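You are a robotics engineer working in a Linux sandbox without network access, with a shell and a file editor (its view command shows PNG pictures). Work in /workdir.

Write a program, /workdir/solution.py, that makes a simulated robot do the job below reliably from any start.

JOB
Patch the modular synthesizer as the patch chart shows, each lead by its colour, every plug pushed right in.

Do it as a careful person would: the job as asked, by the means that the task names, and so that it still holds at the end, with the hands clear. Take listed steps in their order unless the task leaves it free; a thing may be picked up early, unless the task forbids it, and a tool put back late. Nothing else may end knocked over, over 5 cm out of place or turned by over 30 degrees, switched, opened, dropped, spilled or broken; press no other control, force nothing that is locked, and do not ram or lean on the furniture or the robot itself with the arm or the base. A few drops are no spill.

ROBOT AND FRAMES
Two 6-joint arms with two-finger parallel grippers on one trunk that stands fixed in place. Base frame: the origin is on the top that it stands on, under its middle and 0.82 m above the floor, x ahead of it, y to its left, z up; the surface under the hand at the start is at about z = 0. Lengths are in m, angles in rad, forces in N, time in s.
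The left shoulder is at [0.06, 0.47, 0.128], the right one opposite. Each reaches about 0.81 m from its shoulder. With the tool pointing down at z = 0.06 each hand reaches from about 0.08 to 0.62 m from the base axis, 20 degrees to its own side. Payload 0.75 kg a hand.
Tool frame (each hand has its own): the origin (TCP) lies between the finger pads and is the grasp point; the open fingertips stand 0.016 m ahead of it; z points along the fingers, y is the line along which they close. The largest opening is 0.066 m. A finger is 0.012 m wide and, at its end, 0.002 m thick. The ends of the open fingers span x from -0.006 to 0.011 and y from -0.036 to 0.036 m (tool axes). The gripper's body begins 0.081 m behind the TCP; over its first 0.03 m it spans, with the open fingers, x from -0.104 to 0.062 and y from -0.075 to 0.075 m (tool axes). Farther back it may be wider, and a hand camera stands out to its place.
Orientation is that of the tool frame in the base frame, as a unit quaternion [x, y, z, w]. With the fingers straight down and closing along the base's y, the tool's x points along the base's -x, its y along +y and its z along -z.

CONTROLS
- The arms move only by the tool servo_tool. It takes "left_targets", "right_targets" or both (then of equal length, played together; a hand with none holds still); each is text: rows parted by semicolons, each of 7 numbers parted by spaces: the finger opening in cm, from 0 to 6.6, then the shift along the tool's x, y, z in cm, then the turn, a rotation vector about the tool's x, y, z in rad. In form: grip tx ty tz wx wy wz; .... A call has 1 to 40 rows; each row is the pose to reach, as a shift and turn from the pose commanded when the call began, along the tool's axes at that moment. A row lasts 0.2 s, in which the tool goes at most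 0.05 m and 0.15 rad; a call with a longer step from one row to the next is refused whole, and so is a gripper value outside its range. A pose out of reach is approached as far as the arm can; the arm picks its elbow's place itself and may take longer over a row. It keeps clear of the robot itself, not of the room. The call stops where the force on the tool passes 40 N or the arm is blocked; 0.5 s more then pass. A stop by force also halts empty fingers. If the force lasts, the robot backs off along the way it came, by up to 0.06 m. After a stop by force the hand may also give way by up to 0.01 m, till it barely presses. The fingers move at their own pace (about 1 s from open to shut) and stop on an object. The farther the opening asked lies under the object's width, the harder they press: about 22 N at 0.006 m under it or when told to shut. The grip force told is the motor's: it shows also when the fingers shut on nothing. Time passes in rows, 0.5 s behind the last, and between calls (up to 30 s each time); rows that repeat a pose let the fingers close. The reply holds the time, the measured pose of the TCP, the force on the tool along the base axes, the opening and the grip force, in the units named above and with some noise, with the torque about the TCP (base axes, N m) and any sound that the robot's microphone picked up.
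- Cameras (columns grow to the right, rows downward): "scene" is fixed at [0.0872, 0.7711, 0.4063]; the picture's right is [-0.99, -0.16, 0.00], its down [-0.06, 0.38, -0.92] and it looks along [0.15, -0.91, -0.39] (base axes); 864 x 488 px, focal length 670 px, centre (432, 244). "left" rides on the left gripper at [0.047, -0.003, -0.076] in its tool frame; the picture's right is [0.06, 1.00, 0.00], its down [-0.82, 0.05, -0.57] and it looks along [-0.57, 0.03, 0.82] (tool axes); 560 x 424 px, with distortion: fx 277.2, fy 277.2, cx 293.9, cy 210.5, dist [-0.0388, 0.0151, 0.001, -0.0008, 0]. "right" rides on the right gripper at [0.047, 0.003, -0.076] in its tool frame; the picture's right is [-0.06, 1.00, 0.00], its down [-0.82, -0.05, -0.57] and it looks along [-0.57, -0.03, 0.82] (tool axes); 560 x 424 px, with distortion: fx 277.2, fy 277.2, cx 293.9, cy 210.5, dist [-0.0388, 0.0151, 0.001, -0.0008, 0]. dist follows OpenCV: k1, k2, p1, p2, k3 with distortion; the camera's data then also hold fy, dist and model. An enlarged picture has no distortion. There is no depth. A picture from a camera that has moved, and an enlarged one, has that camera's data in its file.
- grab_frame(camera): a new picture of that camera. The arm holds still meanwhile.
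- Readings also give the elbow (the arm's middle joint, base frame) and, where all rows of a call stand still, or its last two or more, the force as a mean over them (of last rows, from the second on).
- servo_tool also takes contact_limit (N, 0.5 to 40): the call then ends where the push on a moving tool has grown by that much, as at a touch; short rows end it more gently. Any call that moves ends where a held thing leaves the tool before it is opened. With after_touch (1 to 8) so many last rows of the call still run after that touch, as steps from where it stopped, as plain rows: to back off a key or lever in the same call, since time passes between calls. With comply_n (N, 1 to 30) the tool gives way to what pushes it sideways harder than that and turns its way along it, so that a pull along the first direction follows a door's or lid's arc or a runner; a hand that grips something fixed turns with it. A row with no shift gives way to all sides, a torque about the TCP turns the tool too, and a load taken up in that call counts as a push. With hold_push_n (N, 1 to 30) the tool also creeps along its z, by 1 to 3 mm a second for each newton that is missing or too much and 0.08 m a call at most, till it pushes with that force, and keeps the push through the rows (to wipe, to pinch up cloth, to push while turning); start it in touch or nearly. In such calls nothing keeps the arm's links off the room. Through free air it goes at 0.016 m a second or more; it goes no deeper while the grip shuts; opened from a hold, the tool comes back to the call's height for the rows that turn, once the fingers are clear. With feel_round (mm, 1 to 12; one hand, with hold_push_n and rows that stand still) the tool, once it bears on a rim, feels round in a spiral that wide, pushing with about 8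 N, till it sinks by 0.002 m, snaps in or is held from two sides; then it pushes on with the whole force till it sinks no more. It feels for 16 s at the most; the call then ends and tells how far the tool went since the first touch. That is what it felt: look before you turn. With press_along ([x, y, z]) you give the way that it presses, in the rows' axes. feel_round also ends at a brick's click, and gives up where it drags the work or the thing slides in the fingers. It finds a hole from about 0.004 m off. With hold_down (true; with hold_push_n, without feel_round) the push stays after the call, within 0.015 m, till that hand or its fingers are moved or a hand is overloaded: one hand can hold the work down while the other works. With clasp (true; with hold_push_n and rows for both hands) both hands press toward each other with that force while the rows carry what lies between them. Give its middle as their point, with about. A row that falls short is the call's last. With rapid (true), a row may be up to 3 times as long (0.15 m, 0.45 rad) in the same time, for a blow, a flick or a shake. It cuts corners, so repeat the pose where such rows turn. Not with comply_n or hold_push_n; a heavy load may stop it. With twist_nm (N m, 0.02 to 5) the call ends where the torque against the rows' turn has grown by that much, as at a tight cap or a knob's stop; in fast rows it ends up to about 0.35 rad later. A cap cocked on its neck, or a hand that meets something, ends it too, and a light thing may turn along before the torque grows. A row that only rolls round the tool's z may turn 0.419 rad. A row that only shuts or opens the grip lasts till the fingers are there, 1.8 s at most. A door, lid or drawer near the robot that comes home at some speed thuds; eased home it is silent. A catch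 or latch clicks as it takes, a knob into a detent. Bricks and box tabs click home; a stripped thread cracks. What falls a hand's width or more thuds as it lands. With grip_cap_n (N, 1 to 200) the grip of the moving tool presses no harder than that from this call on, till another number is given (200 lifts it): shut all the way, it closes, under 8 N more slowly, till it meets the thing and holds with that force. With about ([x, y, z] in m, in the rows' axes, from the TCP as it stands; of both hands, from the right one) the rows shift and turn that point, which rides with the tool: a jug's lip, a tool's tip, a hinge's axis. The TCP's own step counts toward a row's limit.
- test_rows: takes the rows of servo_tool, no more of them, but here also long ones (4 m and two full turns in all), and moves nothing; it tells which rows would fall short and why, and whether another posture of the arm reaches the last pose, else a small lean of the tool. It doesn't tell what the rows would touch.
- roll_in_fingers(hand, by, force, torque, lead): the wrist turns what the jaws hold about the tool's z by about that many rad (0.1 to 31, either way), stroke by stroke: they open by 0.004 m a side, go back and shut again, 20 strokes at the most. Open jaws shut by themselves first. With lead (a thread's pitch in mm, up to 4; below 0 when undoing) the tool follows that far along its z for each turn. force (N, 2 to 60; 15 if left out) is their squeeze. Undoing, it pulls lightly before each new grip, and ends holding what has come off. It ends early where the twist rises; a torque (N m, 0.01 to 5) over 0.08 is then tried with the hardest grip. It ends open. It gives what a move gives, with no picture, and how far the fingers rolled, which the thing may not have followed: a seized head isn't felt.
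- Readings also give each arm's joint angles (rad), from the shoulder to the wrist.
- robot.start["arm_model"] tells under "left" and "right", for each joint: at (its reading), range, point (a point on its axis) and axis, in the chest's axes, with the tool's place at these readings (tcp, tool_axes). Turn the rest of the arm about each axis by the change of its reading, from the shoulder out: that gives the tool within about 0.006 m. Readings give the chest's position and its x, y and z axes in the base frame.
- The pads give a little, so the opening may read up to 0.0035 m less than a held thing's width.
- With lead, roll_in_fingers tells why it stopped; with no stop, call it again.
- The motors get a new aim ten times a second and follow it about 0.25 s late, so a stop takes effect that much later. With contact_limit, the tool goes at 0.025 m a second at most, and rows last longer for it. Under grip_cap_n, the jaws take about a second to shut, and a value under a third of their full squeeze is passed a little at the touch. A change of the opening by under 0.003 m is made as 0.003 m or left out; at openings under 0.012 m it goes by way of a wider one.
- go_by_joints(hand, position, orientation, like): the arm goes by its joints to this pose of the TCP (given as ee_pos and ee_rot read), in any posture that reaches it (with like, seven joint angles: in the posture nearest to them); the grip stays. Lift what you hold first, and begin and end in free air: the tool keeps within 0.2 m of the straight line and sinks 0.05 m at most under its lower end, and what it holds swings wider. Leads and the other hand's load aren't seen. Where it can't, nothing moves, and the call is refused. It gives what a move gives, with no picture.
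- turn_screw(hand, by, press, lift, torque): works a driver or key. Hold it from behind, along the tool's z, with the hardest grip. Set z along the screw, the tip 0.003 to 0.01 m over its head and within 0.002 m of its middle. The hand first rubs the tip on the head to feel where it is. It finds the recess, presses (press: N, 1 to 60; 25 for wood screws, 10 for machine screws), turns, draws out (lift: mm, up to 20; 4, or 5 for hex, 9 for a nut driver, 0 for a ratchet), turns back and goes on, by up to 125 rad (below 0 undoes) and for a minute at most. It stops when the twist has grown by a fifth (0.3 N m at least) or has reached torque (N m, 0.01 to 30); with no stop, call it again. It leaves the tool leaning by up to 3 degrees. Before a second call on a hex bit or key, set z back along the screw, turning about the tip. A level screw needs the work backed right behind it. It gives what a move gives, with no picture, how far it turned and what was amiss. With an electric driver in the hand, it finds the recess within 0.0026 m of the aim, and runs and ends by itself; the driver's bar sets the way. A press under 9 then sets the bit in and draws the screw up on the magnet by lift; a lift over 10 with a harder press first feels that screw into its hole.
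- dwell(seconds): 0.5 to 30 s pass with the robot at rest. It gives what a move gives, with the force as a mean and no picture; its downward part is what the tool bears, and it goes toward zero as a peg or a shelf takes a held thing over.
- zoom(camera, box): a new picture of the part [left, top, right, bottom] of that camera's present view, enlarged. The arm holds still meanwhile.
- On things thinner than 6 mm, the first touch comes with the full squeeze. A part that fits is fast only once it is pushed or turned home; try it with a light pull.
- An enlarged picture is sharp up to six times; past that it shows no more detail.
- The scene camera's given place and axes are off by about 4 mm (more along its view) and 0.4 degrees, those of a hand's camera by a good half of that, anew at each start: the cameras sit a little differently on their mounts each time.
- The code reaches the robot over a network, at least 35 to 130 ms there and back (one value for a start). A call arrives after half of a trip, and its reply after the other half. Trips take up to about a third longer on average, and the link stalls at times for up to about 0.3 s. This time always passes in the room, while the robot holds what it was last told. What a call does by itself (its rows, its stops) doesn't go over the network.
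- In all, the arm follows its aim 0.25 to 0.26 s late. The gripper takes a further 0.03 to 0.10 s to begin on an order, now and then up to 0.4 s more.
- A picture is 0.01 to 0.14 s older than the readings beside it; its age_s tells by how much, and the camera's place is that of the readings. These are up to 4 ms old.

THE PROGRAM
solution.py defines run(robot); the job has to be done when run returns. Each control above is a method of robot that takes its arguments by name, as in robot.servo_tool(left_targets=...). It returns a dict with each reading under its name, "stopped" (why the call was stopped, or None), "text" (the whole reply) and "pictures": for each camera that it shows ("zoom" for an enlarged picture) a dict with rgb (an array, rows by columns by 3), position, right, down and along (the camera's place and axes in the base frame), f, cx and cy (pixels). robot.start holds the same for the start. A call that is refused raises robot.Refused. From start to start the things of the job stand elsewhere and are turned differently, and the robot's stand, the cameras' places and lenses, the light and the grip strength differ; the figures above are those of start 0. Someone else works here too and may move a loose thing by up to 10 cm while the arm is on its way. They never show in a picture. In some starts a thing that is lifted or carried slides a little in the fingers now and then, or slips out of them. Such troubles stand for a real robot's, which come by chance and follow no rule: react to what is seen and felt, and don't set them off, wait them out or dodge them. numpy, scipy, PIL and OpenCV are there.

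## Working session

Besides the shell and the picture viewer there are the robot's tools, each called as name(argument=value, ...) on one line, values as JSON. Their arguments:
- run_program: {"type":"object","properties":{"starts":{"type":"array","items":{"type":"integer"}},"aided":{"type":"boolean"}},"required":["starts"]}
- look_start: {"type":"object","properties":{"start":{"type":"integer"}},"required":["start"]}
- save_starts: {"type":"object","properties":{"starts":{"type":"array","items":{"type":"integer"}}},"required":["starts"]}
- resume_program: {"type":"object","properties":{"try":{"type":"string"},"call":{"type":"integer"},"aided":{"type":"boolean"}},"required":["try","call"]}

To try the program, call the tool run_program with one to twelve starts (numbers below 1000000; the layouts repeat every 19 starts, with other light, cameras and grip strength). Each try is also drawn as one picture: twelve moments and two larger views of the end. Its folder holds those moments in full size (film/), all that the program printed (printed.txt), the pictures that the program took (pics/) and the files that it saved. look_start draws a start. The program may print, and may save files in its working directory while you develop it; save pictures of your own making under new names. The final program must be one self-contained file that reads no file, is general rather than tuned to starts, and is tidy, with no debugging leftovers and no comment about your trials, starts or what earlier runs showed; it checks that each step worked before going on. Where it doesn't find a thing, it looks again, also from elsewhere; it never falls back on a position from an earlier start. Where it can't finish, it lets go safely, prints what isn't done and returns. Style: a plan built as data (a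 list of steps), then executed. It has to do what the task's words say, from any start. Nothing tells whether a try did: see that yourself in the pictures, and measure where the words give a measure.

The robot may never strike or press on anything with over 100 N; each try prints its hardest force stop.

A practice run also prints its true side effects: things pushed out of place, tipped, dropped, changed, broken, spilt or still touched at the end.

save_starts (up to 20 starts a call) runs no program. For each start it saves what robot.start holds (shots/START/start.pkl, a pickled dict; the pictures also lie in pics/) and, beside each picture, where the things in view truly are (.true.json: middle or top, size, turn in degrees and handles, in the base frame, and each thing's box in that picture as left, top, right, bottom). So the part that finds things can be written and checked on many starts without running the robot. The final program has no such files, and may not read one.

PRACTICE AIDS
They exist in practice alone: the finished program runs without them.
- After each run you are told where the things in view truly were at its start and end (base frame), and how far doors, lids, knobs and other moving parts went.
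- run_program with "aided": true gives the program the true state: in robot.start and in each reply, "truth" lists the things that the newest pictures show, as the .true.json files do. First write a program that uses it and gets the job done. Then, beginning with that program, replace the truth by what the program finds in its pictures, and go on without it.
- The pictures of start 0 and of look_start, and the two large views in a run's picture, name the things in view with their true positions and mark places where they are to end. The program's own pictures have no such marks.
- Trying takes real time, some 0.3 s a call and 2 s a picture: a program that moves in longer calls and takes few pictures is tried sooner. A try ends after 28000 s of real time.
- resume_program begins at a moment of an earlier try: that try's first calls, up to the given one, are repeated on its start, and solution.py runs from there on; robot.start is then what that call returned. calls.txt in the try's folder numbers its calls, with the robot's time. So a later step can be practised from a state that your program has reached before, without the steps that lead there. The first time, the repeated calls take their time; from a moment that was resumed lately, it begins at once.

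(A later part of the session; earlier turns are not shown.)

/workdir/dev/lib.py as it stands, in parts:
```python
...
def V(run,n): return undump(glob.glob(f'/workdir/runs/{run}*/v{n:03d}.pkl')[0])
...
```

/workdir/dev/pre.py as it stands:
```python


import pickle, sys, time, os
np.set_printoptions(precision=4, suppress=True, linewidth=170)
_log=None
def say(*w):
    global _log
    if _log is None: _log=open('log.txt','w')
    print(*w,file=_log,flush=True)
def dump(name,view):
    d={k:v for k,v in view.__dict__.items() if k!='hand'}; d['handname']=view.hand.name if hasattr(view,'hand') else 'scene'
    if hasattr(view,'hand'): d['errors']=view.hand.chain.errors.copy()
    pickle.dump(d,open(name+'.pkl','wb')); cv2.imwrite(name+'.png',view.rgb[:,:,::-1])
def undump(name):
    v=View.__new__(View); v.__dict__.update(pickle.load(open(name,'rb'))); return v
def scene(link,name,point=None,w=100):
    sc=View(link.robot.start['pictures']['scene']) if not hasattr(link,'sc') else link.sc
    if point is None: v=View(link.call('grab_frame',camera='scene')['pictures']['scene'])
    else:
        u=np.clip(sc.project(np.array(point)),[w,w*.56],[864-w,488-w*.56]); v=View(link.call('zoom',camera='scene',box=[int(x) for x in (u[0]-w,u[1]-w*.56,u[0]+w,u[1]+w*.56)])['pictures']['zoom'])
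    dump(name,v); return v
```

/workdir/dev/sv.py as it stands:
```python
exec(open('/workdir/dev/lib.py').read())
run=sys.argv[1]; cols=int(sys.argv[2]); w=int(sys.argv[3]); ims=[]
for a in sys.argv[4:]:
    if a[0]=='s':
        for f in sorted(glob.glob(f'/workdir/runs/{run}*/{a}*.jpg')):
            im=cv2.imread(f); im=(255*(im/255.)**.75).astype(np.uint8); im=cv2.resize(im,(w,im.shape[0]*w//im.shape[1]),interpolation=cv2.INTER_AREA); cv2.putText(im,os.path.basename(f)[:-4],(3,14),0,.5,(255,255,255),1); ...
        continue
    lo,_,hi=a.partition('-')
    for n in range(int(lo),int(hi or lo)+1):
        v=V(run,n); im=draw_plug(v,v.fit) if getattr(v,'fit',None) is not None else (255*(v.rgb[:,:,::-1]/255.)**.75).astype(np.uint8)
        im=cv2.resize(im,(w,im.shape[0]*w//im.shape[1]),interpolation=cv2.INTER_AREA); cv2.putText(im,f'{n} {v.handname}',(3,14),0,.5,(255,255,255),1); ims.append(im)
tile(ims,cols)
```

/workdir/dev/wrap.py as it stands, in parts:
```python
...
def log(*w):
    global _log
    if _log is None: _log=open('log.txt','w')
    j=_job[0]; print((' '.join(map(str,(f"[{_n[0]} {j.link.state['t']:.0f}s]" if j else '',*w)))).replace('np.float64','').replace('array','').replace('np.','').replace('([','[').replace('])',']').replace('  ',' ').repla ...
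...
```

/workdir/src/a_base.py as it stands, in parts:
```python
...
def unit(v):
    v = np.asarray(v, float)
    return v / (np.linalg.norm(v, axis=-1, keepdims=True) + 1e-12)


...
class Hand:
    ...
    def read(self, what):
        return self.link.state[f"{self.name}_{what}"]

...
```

```bash
cd /workdir; python3 dev/sv.py 021_start2 4 480 s0702 s0726 s0743 s0777 s0901 s1006 s1052 s1074 s12 s13 s15 s16 >/dev/null; awk -F'[[ ]' '$2>=1480 && $2<=1560' runs/021_start2/log.txt | cut -c1-190
```

```text
[1480 1982s] SAY blue lead,jack (3,0): the pin doesn't find jack (3,0); trying again
[1480 1982s] recover blue (3,0)
[1480 1982s] lay_down right blue
[1487 1999s] pick_up blue (3,0)
[1487 1999s] locate blue
[1493 2007s]  search blue [261,262] [[78.0,-148.0,6.0],[-1.0,-0.0,0.1],0.81)]
[1493 2007s]  grasp left None {'left': (0.7),'right': (0.3)}
[1493 2007s]  grasp right ((2.3),'[15.9 0. 14.9][75. 0.]',(0.024),'right') {'left': (0.7),'right': (0.3)}
[1500 2020s]  measure [263,264] ([ 77.6,-147.4, 6.8],[-1.,-0.04,0.06],'d',[-0.3,1.,0.7],[1.,0.97])
[1500 2020s]  grasp right ((2.2),'[15.9 0. 14.9][75. 0.]',(0.024),'right') {'left': (0.7),'right': (0.3)}
[1509 2030s]  close_on ('right','[15.9 0. 14.9][75. 0.]','w',0.0087,'at',[ 97.9,-145.8, 16.6],'z',[-0.32,-0.01,-0.95],'err',[0.6,0.9,0.7])
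[1511 2031s] hand_over right right blue (3,0)
[1520 2044s]  measure [265,266] ([316.1,92.1,249.6],[0.67,0.54,0.51],'d',[ 1.,0.4,-0.6],[0.83,0.71])
[1520 2044s]  fit_held ('right','[16.4 1. 15.3][76. -0.]')
[1527 2052s]  close_on ('left','[10.6 0. 15.8][-120.  0.]','w',0.0021,'at',[321.2,102.4,263.7],'z',[ 0.24,-0.44,-0.87],'err',[-0.8,-0.5,-0.5])
[1531 2056s] hand_over left right blue (3,0)
[1539 2066s]  measure [267,268] ([337.2,40.,179.3],[ 0.16,0.88,-0.45],'d',[-0.1,0.6,0.7],[0.97,0.87])
[1539 2066s]  fit_held ('left','[10.9 0.2 14.9][-119.  -0.]')
[1545 2074s]  close_on ('right','[ 8.8 0. 23.3][25. 0.]','w',0.0087,'at',[333.8,18.8,193.4],'z',[ 0.11,0.63,-0.77],'err',[ 0.3,-0.,1.6])
[1549 2077s] set_plug right blue (3,0)
[1555 2089s] find_panel
[1558 2094s]  check_panel (False,[246.8,-42.7,464. ])
```

View /workdir/tmp/m.png

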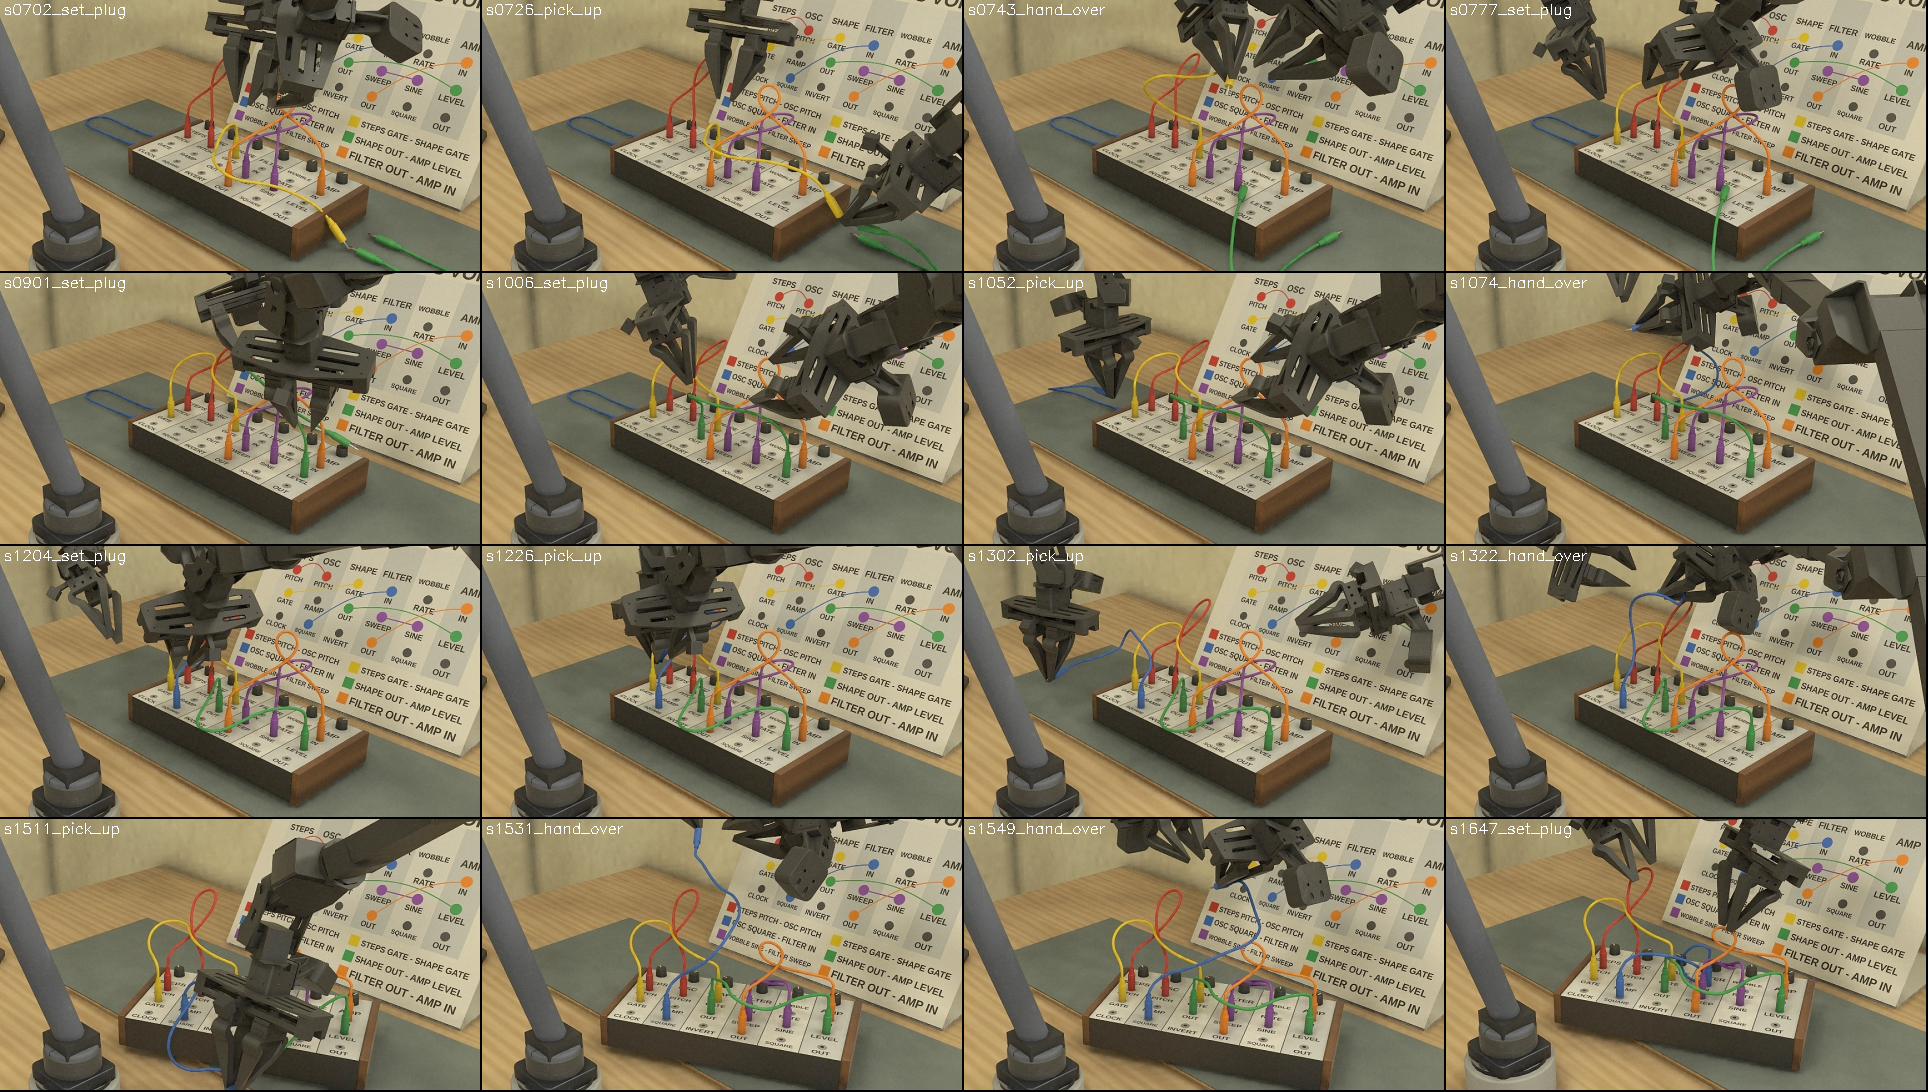

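```bash
cd /workdir; awk -F'[[ ]' '($2>=1074 && $2<=1204) || ($2>=1322 && $2<=1440)' runs/021_start2/log.txt | grep -v 'measure' | cut -c1-150; grep measure runs/021_start2/log.txt | awk -F'[[ ]' '($2>=1074 && $2<=1204) || ($2>=1322 && $2<=1440)' | cut -c1-40
```

```text
[1074 1440s] set_plug right blue (1,2)
[1080 1454s]  check_panel (True,[288.2,11., 4.7])
[1084 1457s]  jack_views [ 0.2 -0.5 -0. ]
[1084 1457s]  fit_held ('right','[ 7.9 1. 23.2][27. 0.]')
[1088 1463s]  sink [234.7 82.6 56.1] [234.7 83.7 53.8]
[1090 1465s]  push ((13.1),[3.5,4.6,14.4]
[1090 1465s]  enter (False,(13.1),[3.5,4.6,14.4],'x',[ 0.45,-0.77,-0.46])
[1094 1467s]  jack_views [ 0.3 -0.6 -0. ]
[1094 1467s]  fit_held ('right','[ 7.8 0.9 23.3][25. -0.]')
[1097 1472s]  sink [234.7 82.8 57.5] [234.6 82.8 53.6]
[1099 1474s]  push ((12.8),[0.8,-0.3,11.7]
[1099 1474s]  enter (False,(12.8),[0.8,-0.3,11.7],'x',[ 0.45,-0.78,-0.43])
[1103 1477s]  jack_views [ 0.2 -0.5 -0. ]
[1103 1477s]  fit_held ('right','[ 8.5 1. 22.3][30. 0.]')
[1108 1486s]  sink [235.1 82.9 58.2] [234.1 83.  53.7]
[1110 1489s]  push ((11.7),[1.9,5.0,11.9]
[1110 1489s]  enter (False,(11.7),[1.9,5.0,11.9],'x',[ 0.44,-0.75,-0.5 ])
[1115 1492s]  jack_views [ 0.4 -0.4 -0. ]
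[1115 1492s]  fit_held ('right','[ 8.2 1. 20.7][33. 0.]')
[1117 1496s]  sink [235.  82.4 57.2] [234.2 81.6 53.5]
[1119 1498s]  push ((12.5),[0.3,0.5,15.6]
[1119 1498s]  enter (False,(12.5),[0.3,0.5,15.6],'x',[ 0.42,-0.72,-0.55])
[1120 1500s] SAY blue lead,jack (1,2): the pin doesn't find jack (1,2); trying again
[1120 1500s] recover blue (1,2)
[1120 1500s] set_plug right blue (1,2)
[1125 1506s]  check_panel (True,[288.2,11., 4.7])
[1129 1508s]  jack_views [ 0.3 0.1 -0. ]
[1129 1508s]  fit_held ('right','[ 8.  0.8 20.1][34. -0.]')
[1137 1523s]  sink [234.2 82.9 55.3] [233.8 83.7 54.2]
[1139 1526s]  push ((13.6),[-0.2,-1.0,12.0]
[1139 1526s]  enter (False,(13.6),[-0.2,-1.0,12.0],'x',[ 0.41,-0.72,-0.56])
[1143 1528s]  jack_views [ 0.2 -0.6 -0. ]
[1143 1528s]  fit_held ('right','[ 8.4 1.1 20.3][36. 0.]')
[1148 1536s]  sink [234.4 82.5 58.2] [233.8 82.4 53.2]
[1150 1538s]  push ((12.6),[-0.1,-3.9,13.0]
[1150 1538s]  enter (False,(12.6),[-0.1,-3.9,13.0],'x',[ 0.41,-0.7,-0.59])
[1154 1541s]  jack_views [ 0.3 -0.5 -0. ]
[1154 1541s]  fit_held ('right','[ 8.4 1. 20.1][36. 0.]')
[1156 1545s]  sink [234.9 82.9 58. ] [234.9 83.6 53.8]
[1158 1547s]  push ((13.3),[2.0,-0.2,13.5]
[1158 1547s]  enter (False,(13.3),[2.0,-0.2,13.5],'x',[ 0.41,-0.7,-0.59])
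[1162 1550s]  jack_views [ 0.3 -0.6 -0. ]
[1162 1550s]  fit_held ('right','[ 8.7 1.2 19.6][38. 1.]')
[1168 1559s]  sink [234.5 81.9 55.6] [234.6 82.9 53.6]
[1170 1562s]  push ((13.4),[-1.0,-1.5,10.2]
[1170 1562s]  enter (False,(13.4),[-1.0,-1.5,10.2],'x',[ 0.4,-0.68,-0.61])
[1171 1563s] SAY blue lead,jack (1,2): the pin doesn't find jack (1,2); trying again
[1171 1563s] recover blue (1,2)
[1171 1563s] set_plug right blue (1,2)
[1176 1570s]  check_panel (True,[288.2,11., 4.7])
[1180 1572s]  jack_views [-0.1 -0.4 -0. ]
[1180 1572s]  fit_held ('right','[ 9.  1. 19.5][36. 0.]')
[1188 1584s]  sink [234.2 82.8 57.6] [233.4 81.1 51.8]
[1190 1587s]  push ((5.5),[-0.5,0.4,6.3]
[1190 1587s]  enter (True,(5.5),[-0.5,0.4,6.3],'x',[-0.28,-0.76,-0.59])
[1194 1592s]  push ((-0.9),[-0.2,0.0,14.3]
[1197 1592s]  jack_views [-0.3 -0.9 0. ]
[1197 1592s]  fit_held ('right','[ 9.3 0.9 19.3][38. -0.]')
[1202 1596s]  jack_views [-0.2 -0.4 -0. ]
[1204 1597s] STATE 11 call 1204
[1204 1597s] plug_in blue (3,0)
[1204 1597s] pick_up blue (3,0)
[1204 1597s] locate blue
[1322 1783s] set_plug right blue (3,0)
[1330 1804s]  check_panel (True,[288.2,11., 4.7])
[1334 1807s]  jack_views [ 0.2 -0.2 -0. ]
[1334 1807s]  search blue [235,236] [[307.0,-21.0,80.0],[0.0,-0.2,-1.0],0.71)]
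[1334 1807s]  fit_held ('right','[11.3 1. 21.5][28. 0.]')
[1337 1812s]  sink [303.3 -12.6 58.5] [302.6 -13.  53.2]
[1339 1814s]  push ((12.6),[-0.4,-2.8,10.8]
[1339 1814s]  enter (False,(12.6),[-0.4,-2.8,10.8],'x',[ 0.51,-0.72,-0.47])
[1343 1816s]  jack_views [ 0.1 -0.5 -0. ]
[1343 1816s]  search blue [237,238] [[306.0,-16.0,78.0],[0.0,0.0,-1.0],0.71)]
[1343 1816s]  fit_held ('right','[11.9 1.1 20.4][30. 1.]')
[1352 1834s]  sink [303.1 -12.9 56.5] [303.3 -12.7 54. ]
[1354 1837s]  push ((13.4),[-0.5,-1.0,10.8]
[1354 1837s]  enter (False,(13.4),[-0.5,-1.0,10.8],'x',[ 0.5,-0.7,-0.51])
[1358 1839s]  jack_views [ 0.1 -0.5 0. ]
[1358 1839s]  fit_held ('right','[11.8 1.1 20.7][30. 0.]')
[1369 1854s]  sink [303.4 -12.7 58.3] [303.1 -13.2 53.6]
[1371 1857s]  push ((12.7),[0.4,-2.0,12.2]
[1371 1857s]  enter (False,(12.7),[0.4,-2.0,12.2],'x',[ 0.5,-0.7,-0.51])
[1375 1859s]  jack_views [ 0.6 -0.4 -0. ]
[1375 1859s]  search blue [241,242] [[307.0,-13.0,76.0],[-0.0,0.2,-1.0],0.68),[308.0,-16.0,110.0],[0.5,-0.6,0.6],0.63)]
[1375 1859s]  fit_held ('right','[12.2 1.1 20.2][33. 0.]')
[1379 1865s]  sink [303.4 -13.  58. ] [303. -12.7 53.7]
[1381 1868s]  push ((13.1),[-3.5,-3.7,13.1]
[1381 1868s]  enter (False,(13.1),[-3.5,-3.7,13.1],'x',[ 0.48,-0.68,-0.55])
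[1382 1869s] SAY blue lead,jack (3,0): the pin doesn't find jack (3,0); trying again
[1382 1869s] recover blue (3,0)
[1382 1869s] set_plug right blue (3,0)
[1388 1878s]  check_panel (True,[288.2,11., 4.7])
[1392 1880s]  jack_views [ 0.4 -0.3 -0. ]
[1392 1880s]  fit_held ('right','[12.4 1.1 19.7][34. 1.]')
[1398 1890s]  sink [303.7 -12.6 59.4] [303.1 -13.1 53.8]
[1400 1892s]  push ((13.2),[3.5,0.1,13.9]
[1400 1892s]  enter (False,(13.2),[3.5,0.1,13.9],'x',[ 0.54,-0.63,-0.56])
[1404 1894s]  jack_views [-0.3 -0.2 0. ]
[1404 1894s]  fit_held ('right','[12.  1.1 20.7][34. 1.]')
[1408 1901s]  sink [302.6 -12.8 57.8] [302. -12.6 53.2]
[1410 1903s]  push ((12.6),[-0.2,-1.7,14.0]
[1410 1903s]  enter (False,(12.6),[-0.2,-1.7,14.0],'x',[ 0.54,-0.63,-0.55])
[1414 1905s]  jack_views [-0.3 -0.2 -0. ]
[1414 1905s]  fit_held ('right','[12.3 1.1 19.9][34. 1.]')
[1420 1915s]  sink [302.8 -13.3 56.5] [302.5 -13.  53.4]
[1422 1917s]  push ((12.8),[-1.6,-1.2,12.7]
[1422 1917s]  enter (False,(12.8),[-1.6,-1.2,12.7],'x',[ 0.54,-0.63,-0.55])
[1426 1920s]  jack_views [-0.3 -0.2 -0. ]
[1426 1920s]  fit_held ('right','[12.2 1.2 20.2][35. 1.]')
[1430 1925s]  sink [303.1 -12.7 57.7] [302.5 -13.1 53.1]
[1432 1928s]  push ((12.4),[2.7,-1.1,14.4]
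[1432 1928s]  enter (False,(12.4),[2.7,-1.1,14.4],'x',[ 0.54,-0.62,-0.57])
[1433 1929s] SAY blue lead,jack (3,0): the pin doesn't find jack (3,0); trying again
[1433 1929s] recover blue (3,0)
[1433 1929s] set_plug right blue (3,0)
[1438 1934s]  check_panel (True,[288.2,11., 4.7])
[1084 1457s]  measure [194,195] ([233.,8
[1094 1467s]  measure [196,197] ([234.4,
[1103 1477s]  measure [198,199] ([234.4,
[1115 1492s]  measure [200,201] ([236.,8
[1129 1508s]  measure [203,204] ([232.7,
[1143 1528s]  measure [205,206] ([234.8,
[1154 1541s]  measure [207,208] ([235.6,
[1162 1550s]  measure [209,210] ([233.8,
[1180 1572s]  measure [212,213] ([234.5,
[1197 1592s]  measure [214,215] ([234.2,
[1203 1597s]  measure [216,217] ([234.3,
[1334 1807s]  measure [235,236] ([303.5,
[1343 1816s]  measure [237,238] ([303.,-
[1358 1839s]  measure [239,240] ([302.7,
[1375 1859s]  measure [241,242] ([303.6,
[1392 1880s]  measure [244,245] ([303.4,
[1404 1894s]  measure [246,247] ([301.6,
[1414 1905s]  measure [248,249] ([302.5,
[1426 1920s]  measure [250,251] ([302.,-
```

```bash
cd /workdir; python3 dev/sv.py 021_start2 4 480 194-197 203-204 212-213 235-238 244-247 >/dev/null
```

```text
(no output)
```

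View /workdir/tmp/m.png

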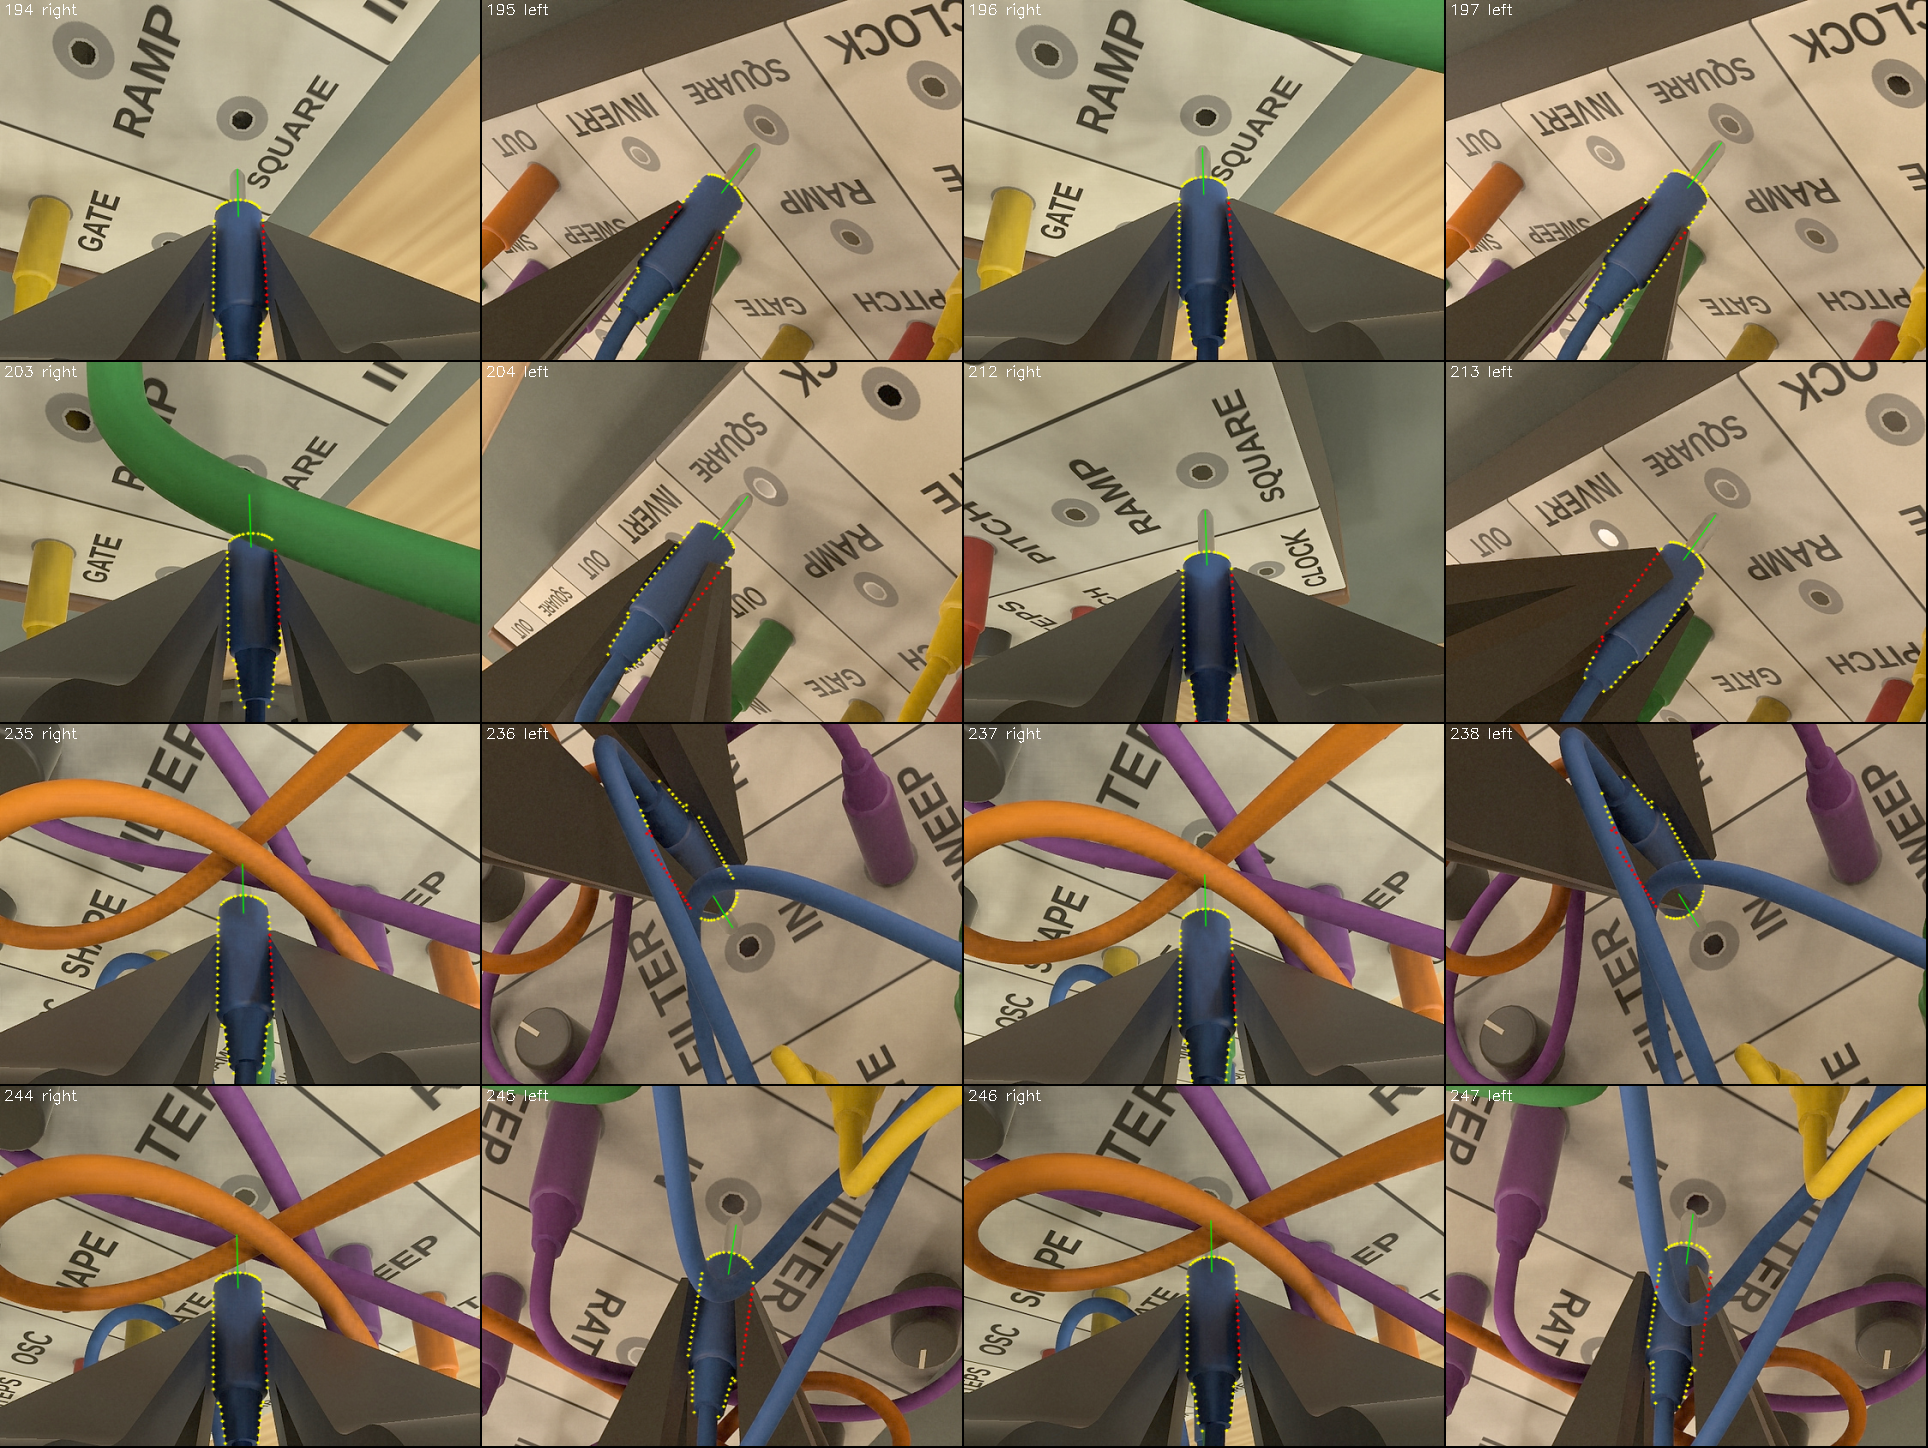

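```bash
cd /workdir; grep -E 'SAY|plug_in|REPLY|find_panel|False' runs/021_start5/log.txt | grep -v enter | cut -c1-130; ls runs/021_start5/s*.jpg | xargs -n1 basename | cut -c1-9 | tr '\n' ' '; for s in 0 2 5 7; do grep -c 'enter (True' runs/021_start$s/log.txt;  grep -c 'enter (False' runs/021_start$s/log.txt; done
```

```text
[79 137s] plug_in purple (3,1)
[164 261s] plug_in purple (4,1)
[255 446s] SAY purple lead,jack (4,1): the hands find no way to meet; trying again
[255 446s] SAY purple lead,jack (4,1): the hands find no way to meet; trying again
[255 446s] SAY purple lead,jack (4,1): the hands find no way to meet; trying again
[334 553s] plug_in orange (5,0)
[434 687s] plug_in orange (3,2)
[475 744s] REPLY stopped in row 14 (left hand): the arm was blocked; the commanded pose is now the measured one ['stops so far: 1'
[476 745s] SAY orange lead,jack (3,2): the left hand was stopped: stopped in row 14 (left hand): the arm was blocked; the commande
[557 848s] SAY orange lead,jack (3,2): the orange plug is not seen to be home in jack (3,2); trying again
[596 901s] SAY orange lead,jack (3,2): the orange plug is not seen to be home in jack (3,2); trying again
[633 956s] plug_in red (0,0)
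[727 1092s] plug_in red (1,0)
[780 1162s] plug_in yellow (2,0)
[862 1283s] plug_in yellow (0,1)
[901 1349s] SAY yellow lead,jack (0,1): the plug has shifted in the fingers; trying again
[974 1455s] SAY yellow lead,jack (0,1): servo_tool was refused: row 1 steps farther than a row can; nothing moved; trying again
[1028 1522s] plug_in green (5,1)
[1074 1598s] REPLY stopped in row 18 (left hand): the arm was blocked; the commanded pose is now the measured one ['stops so far: 
[1075 1599s] SAY green lead,jack (5,1): the left hand was stopped: stopped in row 18 (left hand): the arm was blocked; the command
[1079 1604s] REPLY stopped in row 7 (left hand): the arm was blocked; the commanded pose is now the measured one ['stops so far: 3
[1080 1605s] SAY green lead,jack (5,1): the left hand was stopped: stopped in row 7 (left hand): the arm was blocked; the commande
[1095 1626s] REPLY stopped in row 5 (right hand): the force on the tool passed its limit at 54 N (the readings are from after the 
[1096 1627s] SAY green lead,jack (5,1): the right hand was stopped: stopped in row 5 (right hand): the force on the tool passed it
[1198 1789s] find_panel
[1201 1792s]  check_panel (False,[356.2,-68.3,248. ])
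[1255 1862s] SAY green lead,jack (5,1): the pin doesn't find jack (5,1); trying again
[1315 1932s] SAY green lead,jack (5,1): the pin doesn't find jack (5,1); trying again
[1360 1982s] SAY green lead,jack (5,1): the pin doesn't find jack (5,1); trying again
[1480 2141s] SAY green lead,jack (5,1): the pin doesn't find jack (5,1); trying again
[1524 2187s] plug_in green (2,1)
[1545 2227s] REPLY stopped in row 6 (right hand): the force on the tool passed its limit at 41 N (the readings are from after the 
[1546 2228s] SAY green lead,jack (2,1): the right hand was stopped: stopped in row 6 (right hand): the force on the tool passed it
[1569 2265s] REPLY stopped in row 2 (right hand): the force on the tool passed its limit at 41 N (the readings are from after the 
[1570 2266s] SAY green lead,jack (2,1): the right hand was stopped: stopped in row 2 (right hand): the force on the tool passed it
[1641 2367s] find_panel
[1645 2377s]  check_panel (False,[356.6,-67.5,249.6])
[1651 2389s] find_panel
[1655 2396s]  check_panel (False,[356.3,-67.5,248.4])
[1687 2429s] plug_in blue (1,2)
[1776 2554s] plug_in blue (3,0)
[1800 2590s] SAY blue lead,jack (3,0): the hands find no way to meet; trying again
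[1803 2593s] SAY blue lead,jack (3,0): the hands find no way to meet; trying again
[1806 2597s] SAY blue lead,jack (3,0): the hands find no way to meet; trying again
s0101_pic s0122_han s0164_set s0255_pic s0284_pic s0334_set s0359_pic s0379_han s0395_han s0434_set s0457_pic s0474_han s0499_han s0655_pic s0677_han s0695_han s0727_set s0748_pic s0780_set s0804_pic s0826_han s0862_set s0891_pic s0921_han s0942_han s1053_pic s1073_han s1153_pic s1174_han s1192_han s1389_pic s1408_han s1426_han s1524_set s1593_pic s1613_han s1633_han s1687_set s1714_pic s1735_han s1776_set s1800_pic s1836_pic s1855_han s1896_set 12
8
12
26
12
18
11
0
```

```bash
cd /workdir; python3 dev/sv.py 021_start5 4 480 s0434 s0457 s0474 s0499 s0748 s0780 s0862 s0942 s1053 s1073 s1153 s1174 s1524 s1593 s1687 s1896 >/dev/null
```

```text
(no output)
```

View /workdir/tmp/m.png

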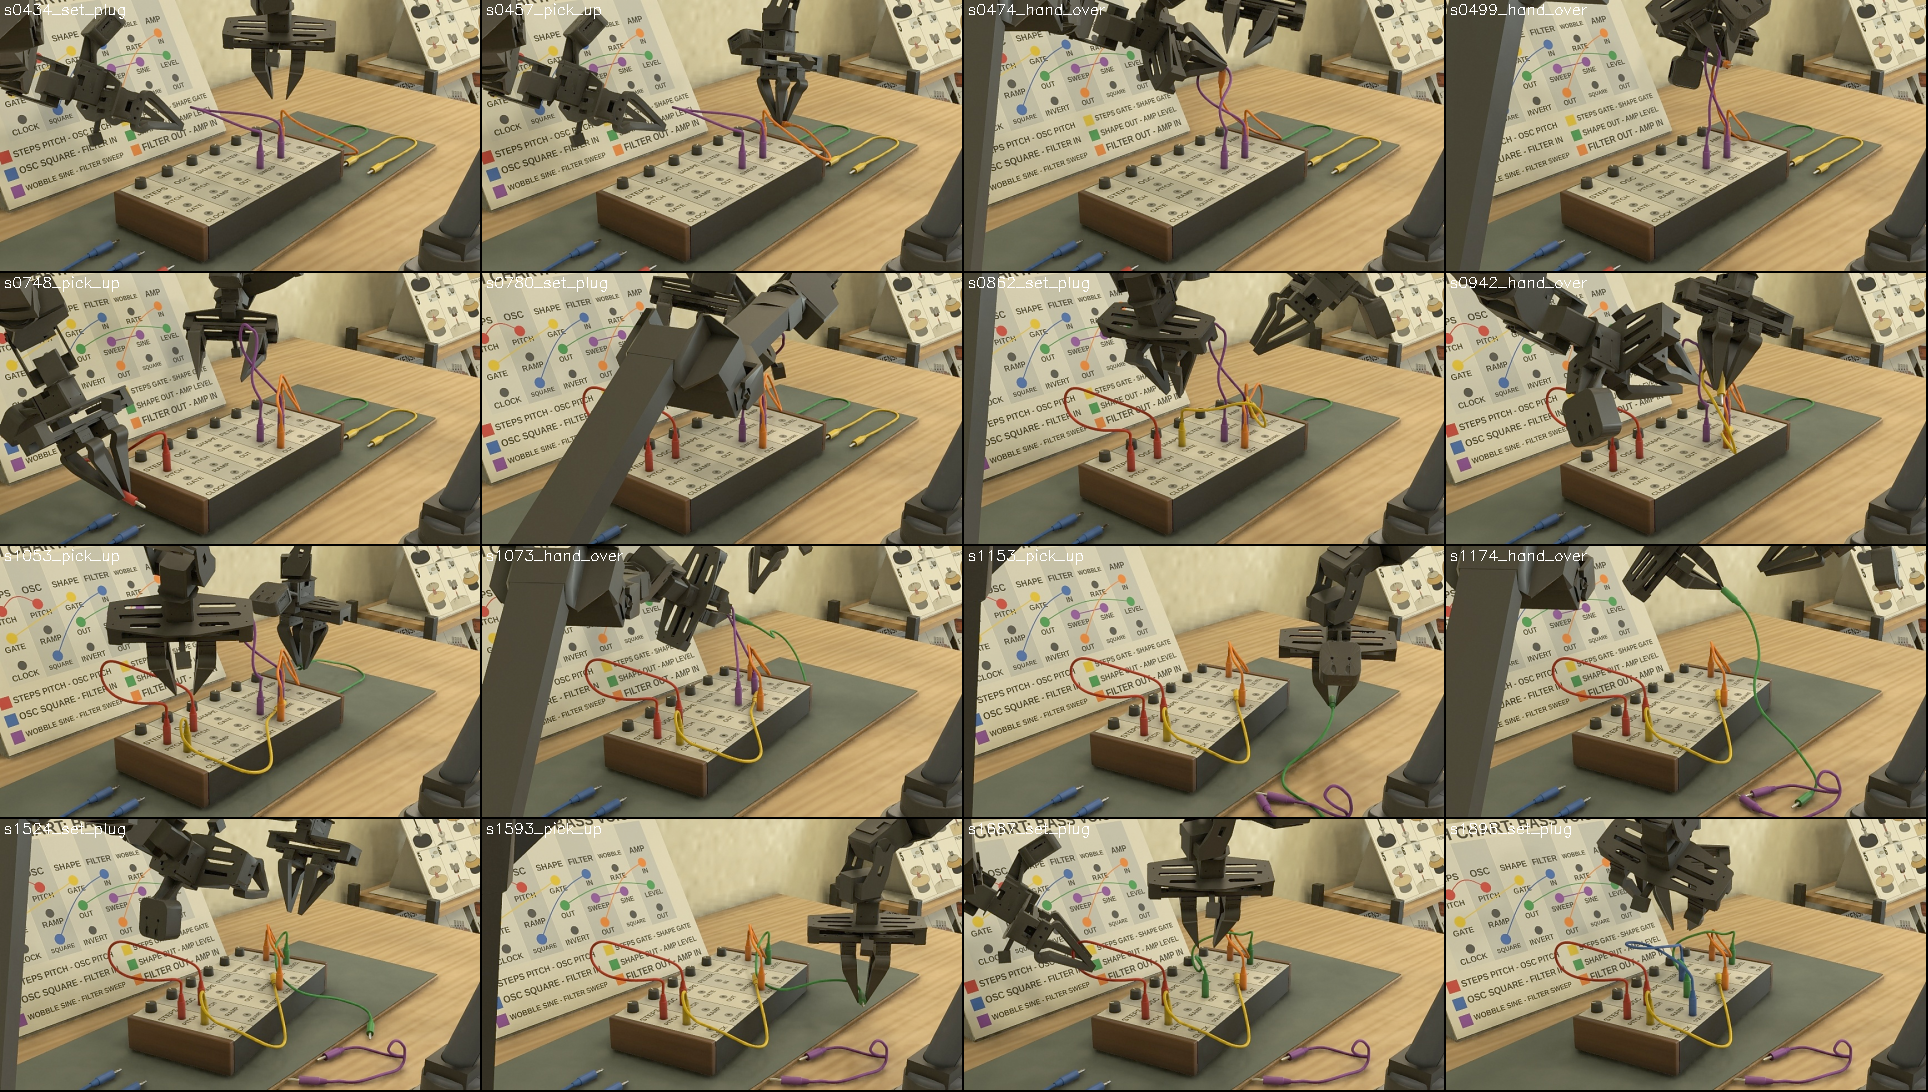

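```bash
cd /workdir; for s in 0 2 5 7; do echo == $s; grep -B4 -E 'no way to meet|has shifted' runs/021_start$s/log.txt | grep -E 'close_on|fit_held|SAY|hand_over' | cut -c1-125 | awk '{k=$0; sub(/^\[[^]]*\]/,"",k); if (k!=p && k!=pp) print; pp=p; p=k}'; done | sed 's/; trying again//' | head -90
```

```text
== 0
[199 329s]  close_on ('right','[11.5 0. 11.3][-75.  0.]','w',0.0022,'at',[368.4,-51.,24.4],'z',[-0.51,0.28,-0.81],'err',[ 1.5
[201 331s] hand_over right right purple (4,1)
[201 331s] SAY purple lead,jack (4,1): the hands find no way to meet
[476 722s]  fit_held ('right','[12.8 -0.1 26.3][48. -1.]')
[477 724s] SAY orange lead,jack (3,2): the plug has shifted in the fingers
[666 1001s]  fit_held ('left','[15.2 -0.7 27.3][46. -1.]')
[667 1003s] SAY red lead,jack (1,0): the plug has shifted in the fingers
[888 1337s]  close_on ('right','[-4.1 0.  9.2][60. 0.]','w',0.0079,'at',[451.9,-33.7,16.2],'z',[ 0.04,0.01,-1. ],'err',[0.8,0
[890 1338s] hand_over right left yellow (0,1)
[890 1338s] SAY yellow lead,jack (0,1): the hands find no way to meet
== 2
[798 1051s]  close_on ('right','[-9.7 0. 13.5][-90.  0.]','w',0.0087,'at',[ 318.2,-173.7, 27.8],'z',[ 0.04,0.27,-0.96],'err',
[800 1052s] hand_over right right green (5,1)
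[808 1063s]  fit_held ('right','[-4.7 1.7 15.6][-89.  0.]')
[808 1063s] SAY green lead,jack (5,1): the plug has shifted in the fingers
[925 1237s]  close_on ('right','[-4.9 0.  9.3][75. 0.]','w',0.0078,'at',[ 354.6,-122.7, 76.7],'z',[-0.08,0.16,-0.98],'err',[-
[927 1238s] hand_over right left green (2,1)
[936 1252s]  fit_held ('right','[-5.  0.6 7.8][74. 3.]')
[936 1252s] SAY green lead,jack (2,1): the plug has shifted in the fingers
[939 1256s] hand_over right left green (2,1)
[948 1270s]  fit_held ('right','[-5.2 2.3 7.4][73. 3.]')
[948 1270s] SAY green lead,jack (2,1): the plug has shifted in the fingers
[1247 1670s] hand_over left right blue (3,0)
[1258 1689s]  fit_held ('left','[-3.1 0.5 5.6][52. 1.]')
[1258 1689s] SAY blue lead,jack (3,0): the plug has shifted in the fingers
[1261 1692s] hand_over left right blue (3,0)
[1272 1719s]  fit_held ('left','[-3.  0.2 5.5][52. 2.]')
[1272 1719s] SAY blue lead,jack (3,0): the plug has shifted in the fingers
== 5
[253 444s]  close_on ('right','[-4.9 0.  9.3][75. 0.]','w',0.0021,'at',[ 428.4,-102.7, 27.1],'z',[-0.47,0.34,-0.81],'err',[ 1
[255 446s] hand_over right right purple (4,1)
[255 446s] SAY purple lead,jack (4,1): the hands find no way to meet
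[900 1347s]  fit_held ('right','[ 6.  0. 19.4][26. -1.]')
[901 1349s] SAY yellow lead,jack (0,1): the plug has shifted in the fingers
[1798 2589s]  close_on ('left','[-4.1 0.  7.2][60. 0.]','w',0.0021,'at',[321.4,147.9,24.3],'z',[ 0.07,-0.14,-0.99],'err',[ 0.
[1800 2590s] hand_over left right blue (3,0)
[1800 2590s] SAY blue lead,jack (3,0): the hands find no way to meet
== 7
[289 445s]  close_on ('right','[11.8 0. 13.5][-90.  0.]','w',0.0022,'at',[ 343.9,-238.1, 72.3],'z',[ 0.03,0.,-1. ],'err',[ 0.
[291 446s] hand_over right right purple (4,1)
[291 446s] SAY purple lead,jack (4,1): the hands find no way to meet
[504 731s]  close_on ('right','[ 4.3 0. 11.8][75. 0.]','w',0.0089,'at',[ 432.,-277.5, 30.4],'z',[-0.46,0.37,-0.8 ],'err',[-0.
[506 733s] hand_over right right orange (3,2)
[506 733s] SAY orange lead,jack (3,2): the hands find no way to meet
[549 801s]  fit_held ('right','[12.3 -0.9 21.6][45. 0.]')
[550 803s] SAY orange lead,jack (3,2): the plug has shifted in the fingers
[593 863s]  close_on ('right','[-5.2 0. 11.5][90. 0.]','w',0.0022,'at',[ 307.8,-154.8, 73.4],'z',[-0.11,-0.01,-0.99],'err',[-
[595 864s] hand_over right right orange (3,2)
[595 864s] SAY orange lead,jack (3,2): the hands find no way to meet
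```

```bash
cd /workdir; cat > dev/an6.py <<'EOF'
exec(open('/workdir/dev/lib.py').read())
import re
for s in (0,2,5,7):
    run=f'021_start{s}'; last=None; out=[]
    for l in open(f'/workdir/runs/{run}/log.txt'):
        m=re.search(r'measure \[(\d+),(\d+)\].*\[([\d. ]+),([\d. ]+)\]\)$',l.strip())
        if m: last=[int(m[1]),int(m[2]),float(m[3]),float(m[4])]
        if 'plug_in' in l: out.append('\n'+l.split('plug_in')[1].strip()+':')
        if ' enter (' in l:
            a,b=V(run,last[0]),V(run,last[1]); c=a.fit[0]
            u,w=unit((a.place-c)*[1,1,0]),unit((b.place-c)*[1,1,0])
            out.append(f"{'T' if 'True' in l else 'f'}{np.degrees(np.arccos(u@w)):.0f}/{np.degrees(np.arcsin(unit(b.place-c)[2])):.0f}/{last[3]:.1f}")
    print(run,' '.join(out))
EOF
python3 dev/an6.py
```

```text
021_start0 
purple (3,1): T140/44/0.9 
purple (4,1): T180/49/0.7 
orange (5,0): T51/15/1.0 
orange (3,2): T158/42/0.8 
red (0,0): T178/48/0.9 
red (1,0): T55/11/0.7 
yellow (2,0): f135/39/0.6 f135/39/0.7 f135/40/0.7 T135/40/0.8 
yellow (0,1): f140/41/0.6 T140/41/0.7 
green (5,1): T140/55/0.8 
green (2,1): T132/32/1.0 
blue (1,2): f137/42/0.8 f136/43/0.8 f138/42/0.9 f138/43/0.8 T149/49/0.9 
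blue (3,0): T163/52/0.8
021_start2 
purple (3,1): T136/39/1.0 
purple (4,1): T159/52/0.3 
orange (5,0): T139/40/0.9 
orange (3,2): T141/37/0.9 
red (0,0): T144/30/0.9 
red (1,0): f167/46/0.8 f166/46/0.7 T165/46/0.7 
yellow (2,0): T148/53/0.8 
yellow (0,1): T140/58/0.9 
green (5,1): T127/50/0.4 
green (2,1): T134/48/0.9 
blue (1,2): f179/30/0.9 f178/30/0.9 f178/30/0.9 f179/30/0.9 f160/28/0.7 f161/28/0.8 f162/28/0.8 f161/28/0.8 T135/32/0.9 
blue (3,0): f154/55/0.5 f153/55/0.6 f154/55/0.7 f154/55/0.5 f163/48/0.7 f162/48/0.6 f163/48/0.6 f163/48/0.6 f163/38/0.7 f162/38/0.8 f163/38/0.8 f162/38/0.8 f141/54/0.8 f142/54/0.9 f142/54/0.9 f143/54/0.9 T137/43/0.8
021_start5 
purple (3,1): T143/43/0.6 
purple (4,1): f155/35/1.0 T155/35/0.9 
orange (5,0): T51/7/0.9 
orange (3,2): T145/49/0.7 
red (0,0): T50/7/0.9 
red (1,0): T78/25/1.0 
yellow (2,0): T134/58/0.3 
yellow (0,1): T149/47/0.8 
green (5,1): f134/43/0.3 f134/43/0.6 f134/43/0.5 f134/44/0.6 f153/41/0.5 f154/41/0.5 f153/41/0.6 f153/41/0.6 f157/38/0.6 f158/37/0.7 f158/38/0.5 f157/37/0.5 f152/52/0.7 f152/52/0.7 f151/53/0.7 f151/53/0.6 f172/52/0.5 T172/53/0.5 
green (2,1): T82/13/0.4 
blue (1,2): T146/44/0.8 
blue (3,0): T166/35/0.6
021_start7 
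purple (3,1): T159/48/0.8 
purple (4,1): T166/53/0.5 T180/48/0.7 
orange (5,0): T99/15/0.8 
orange (3,2): 
red (0,0): T142/35/0.8 
red (1,0): T157/49/0.8 
yellow (2,0): T25/5/0.7 
yellow (0,1): 
green (5,1): T54/7/0.8 
green (2,1): T7/5/0.8 
blue (1,2): T149/52/0.9 
blue (3,0): T164/50/0.5
```

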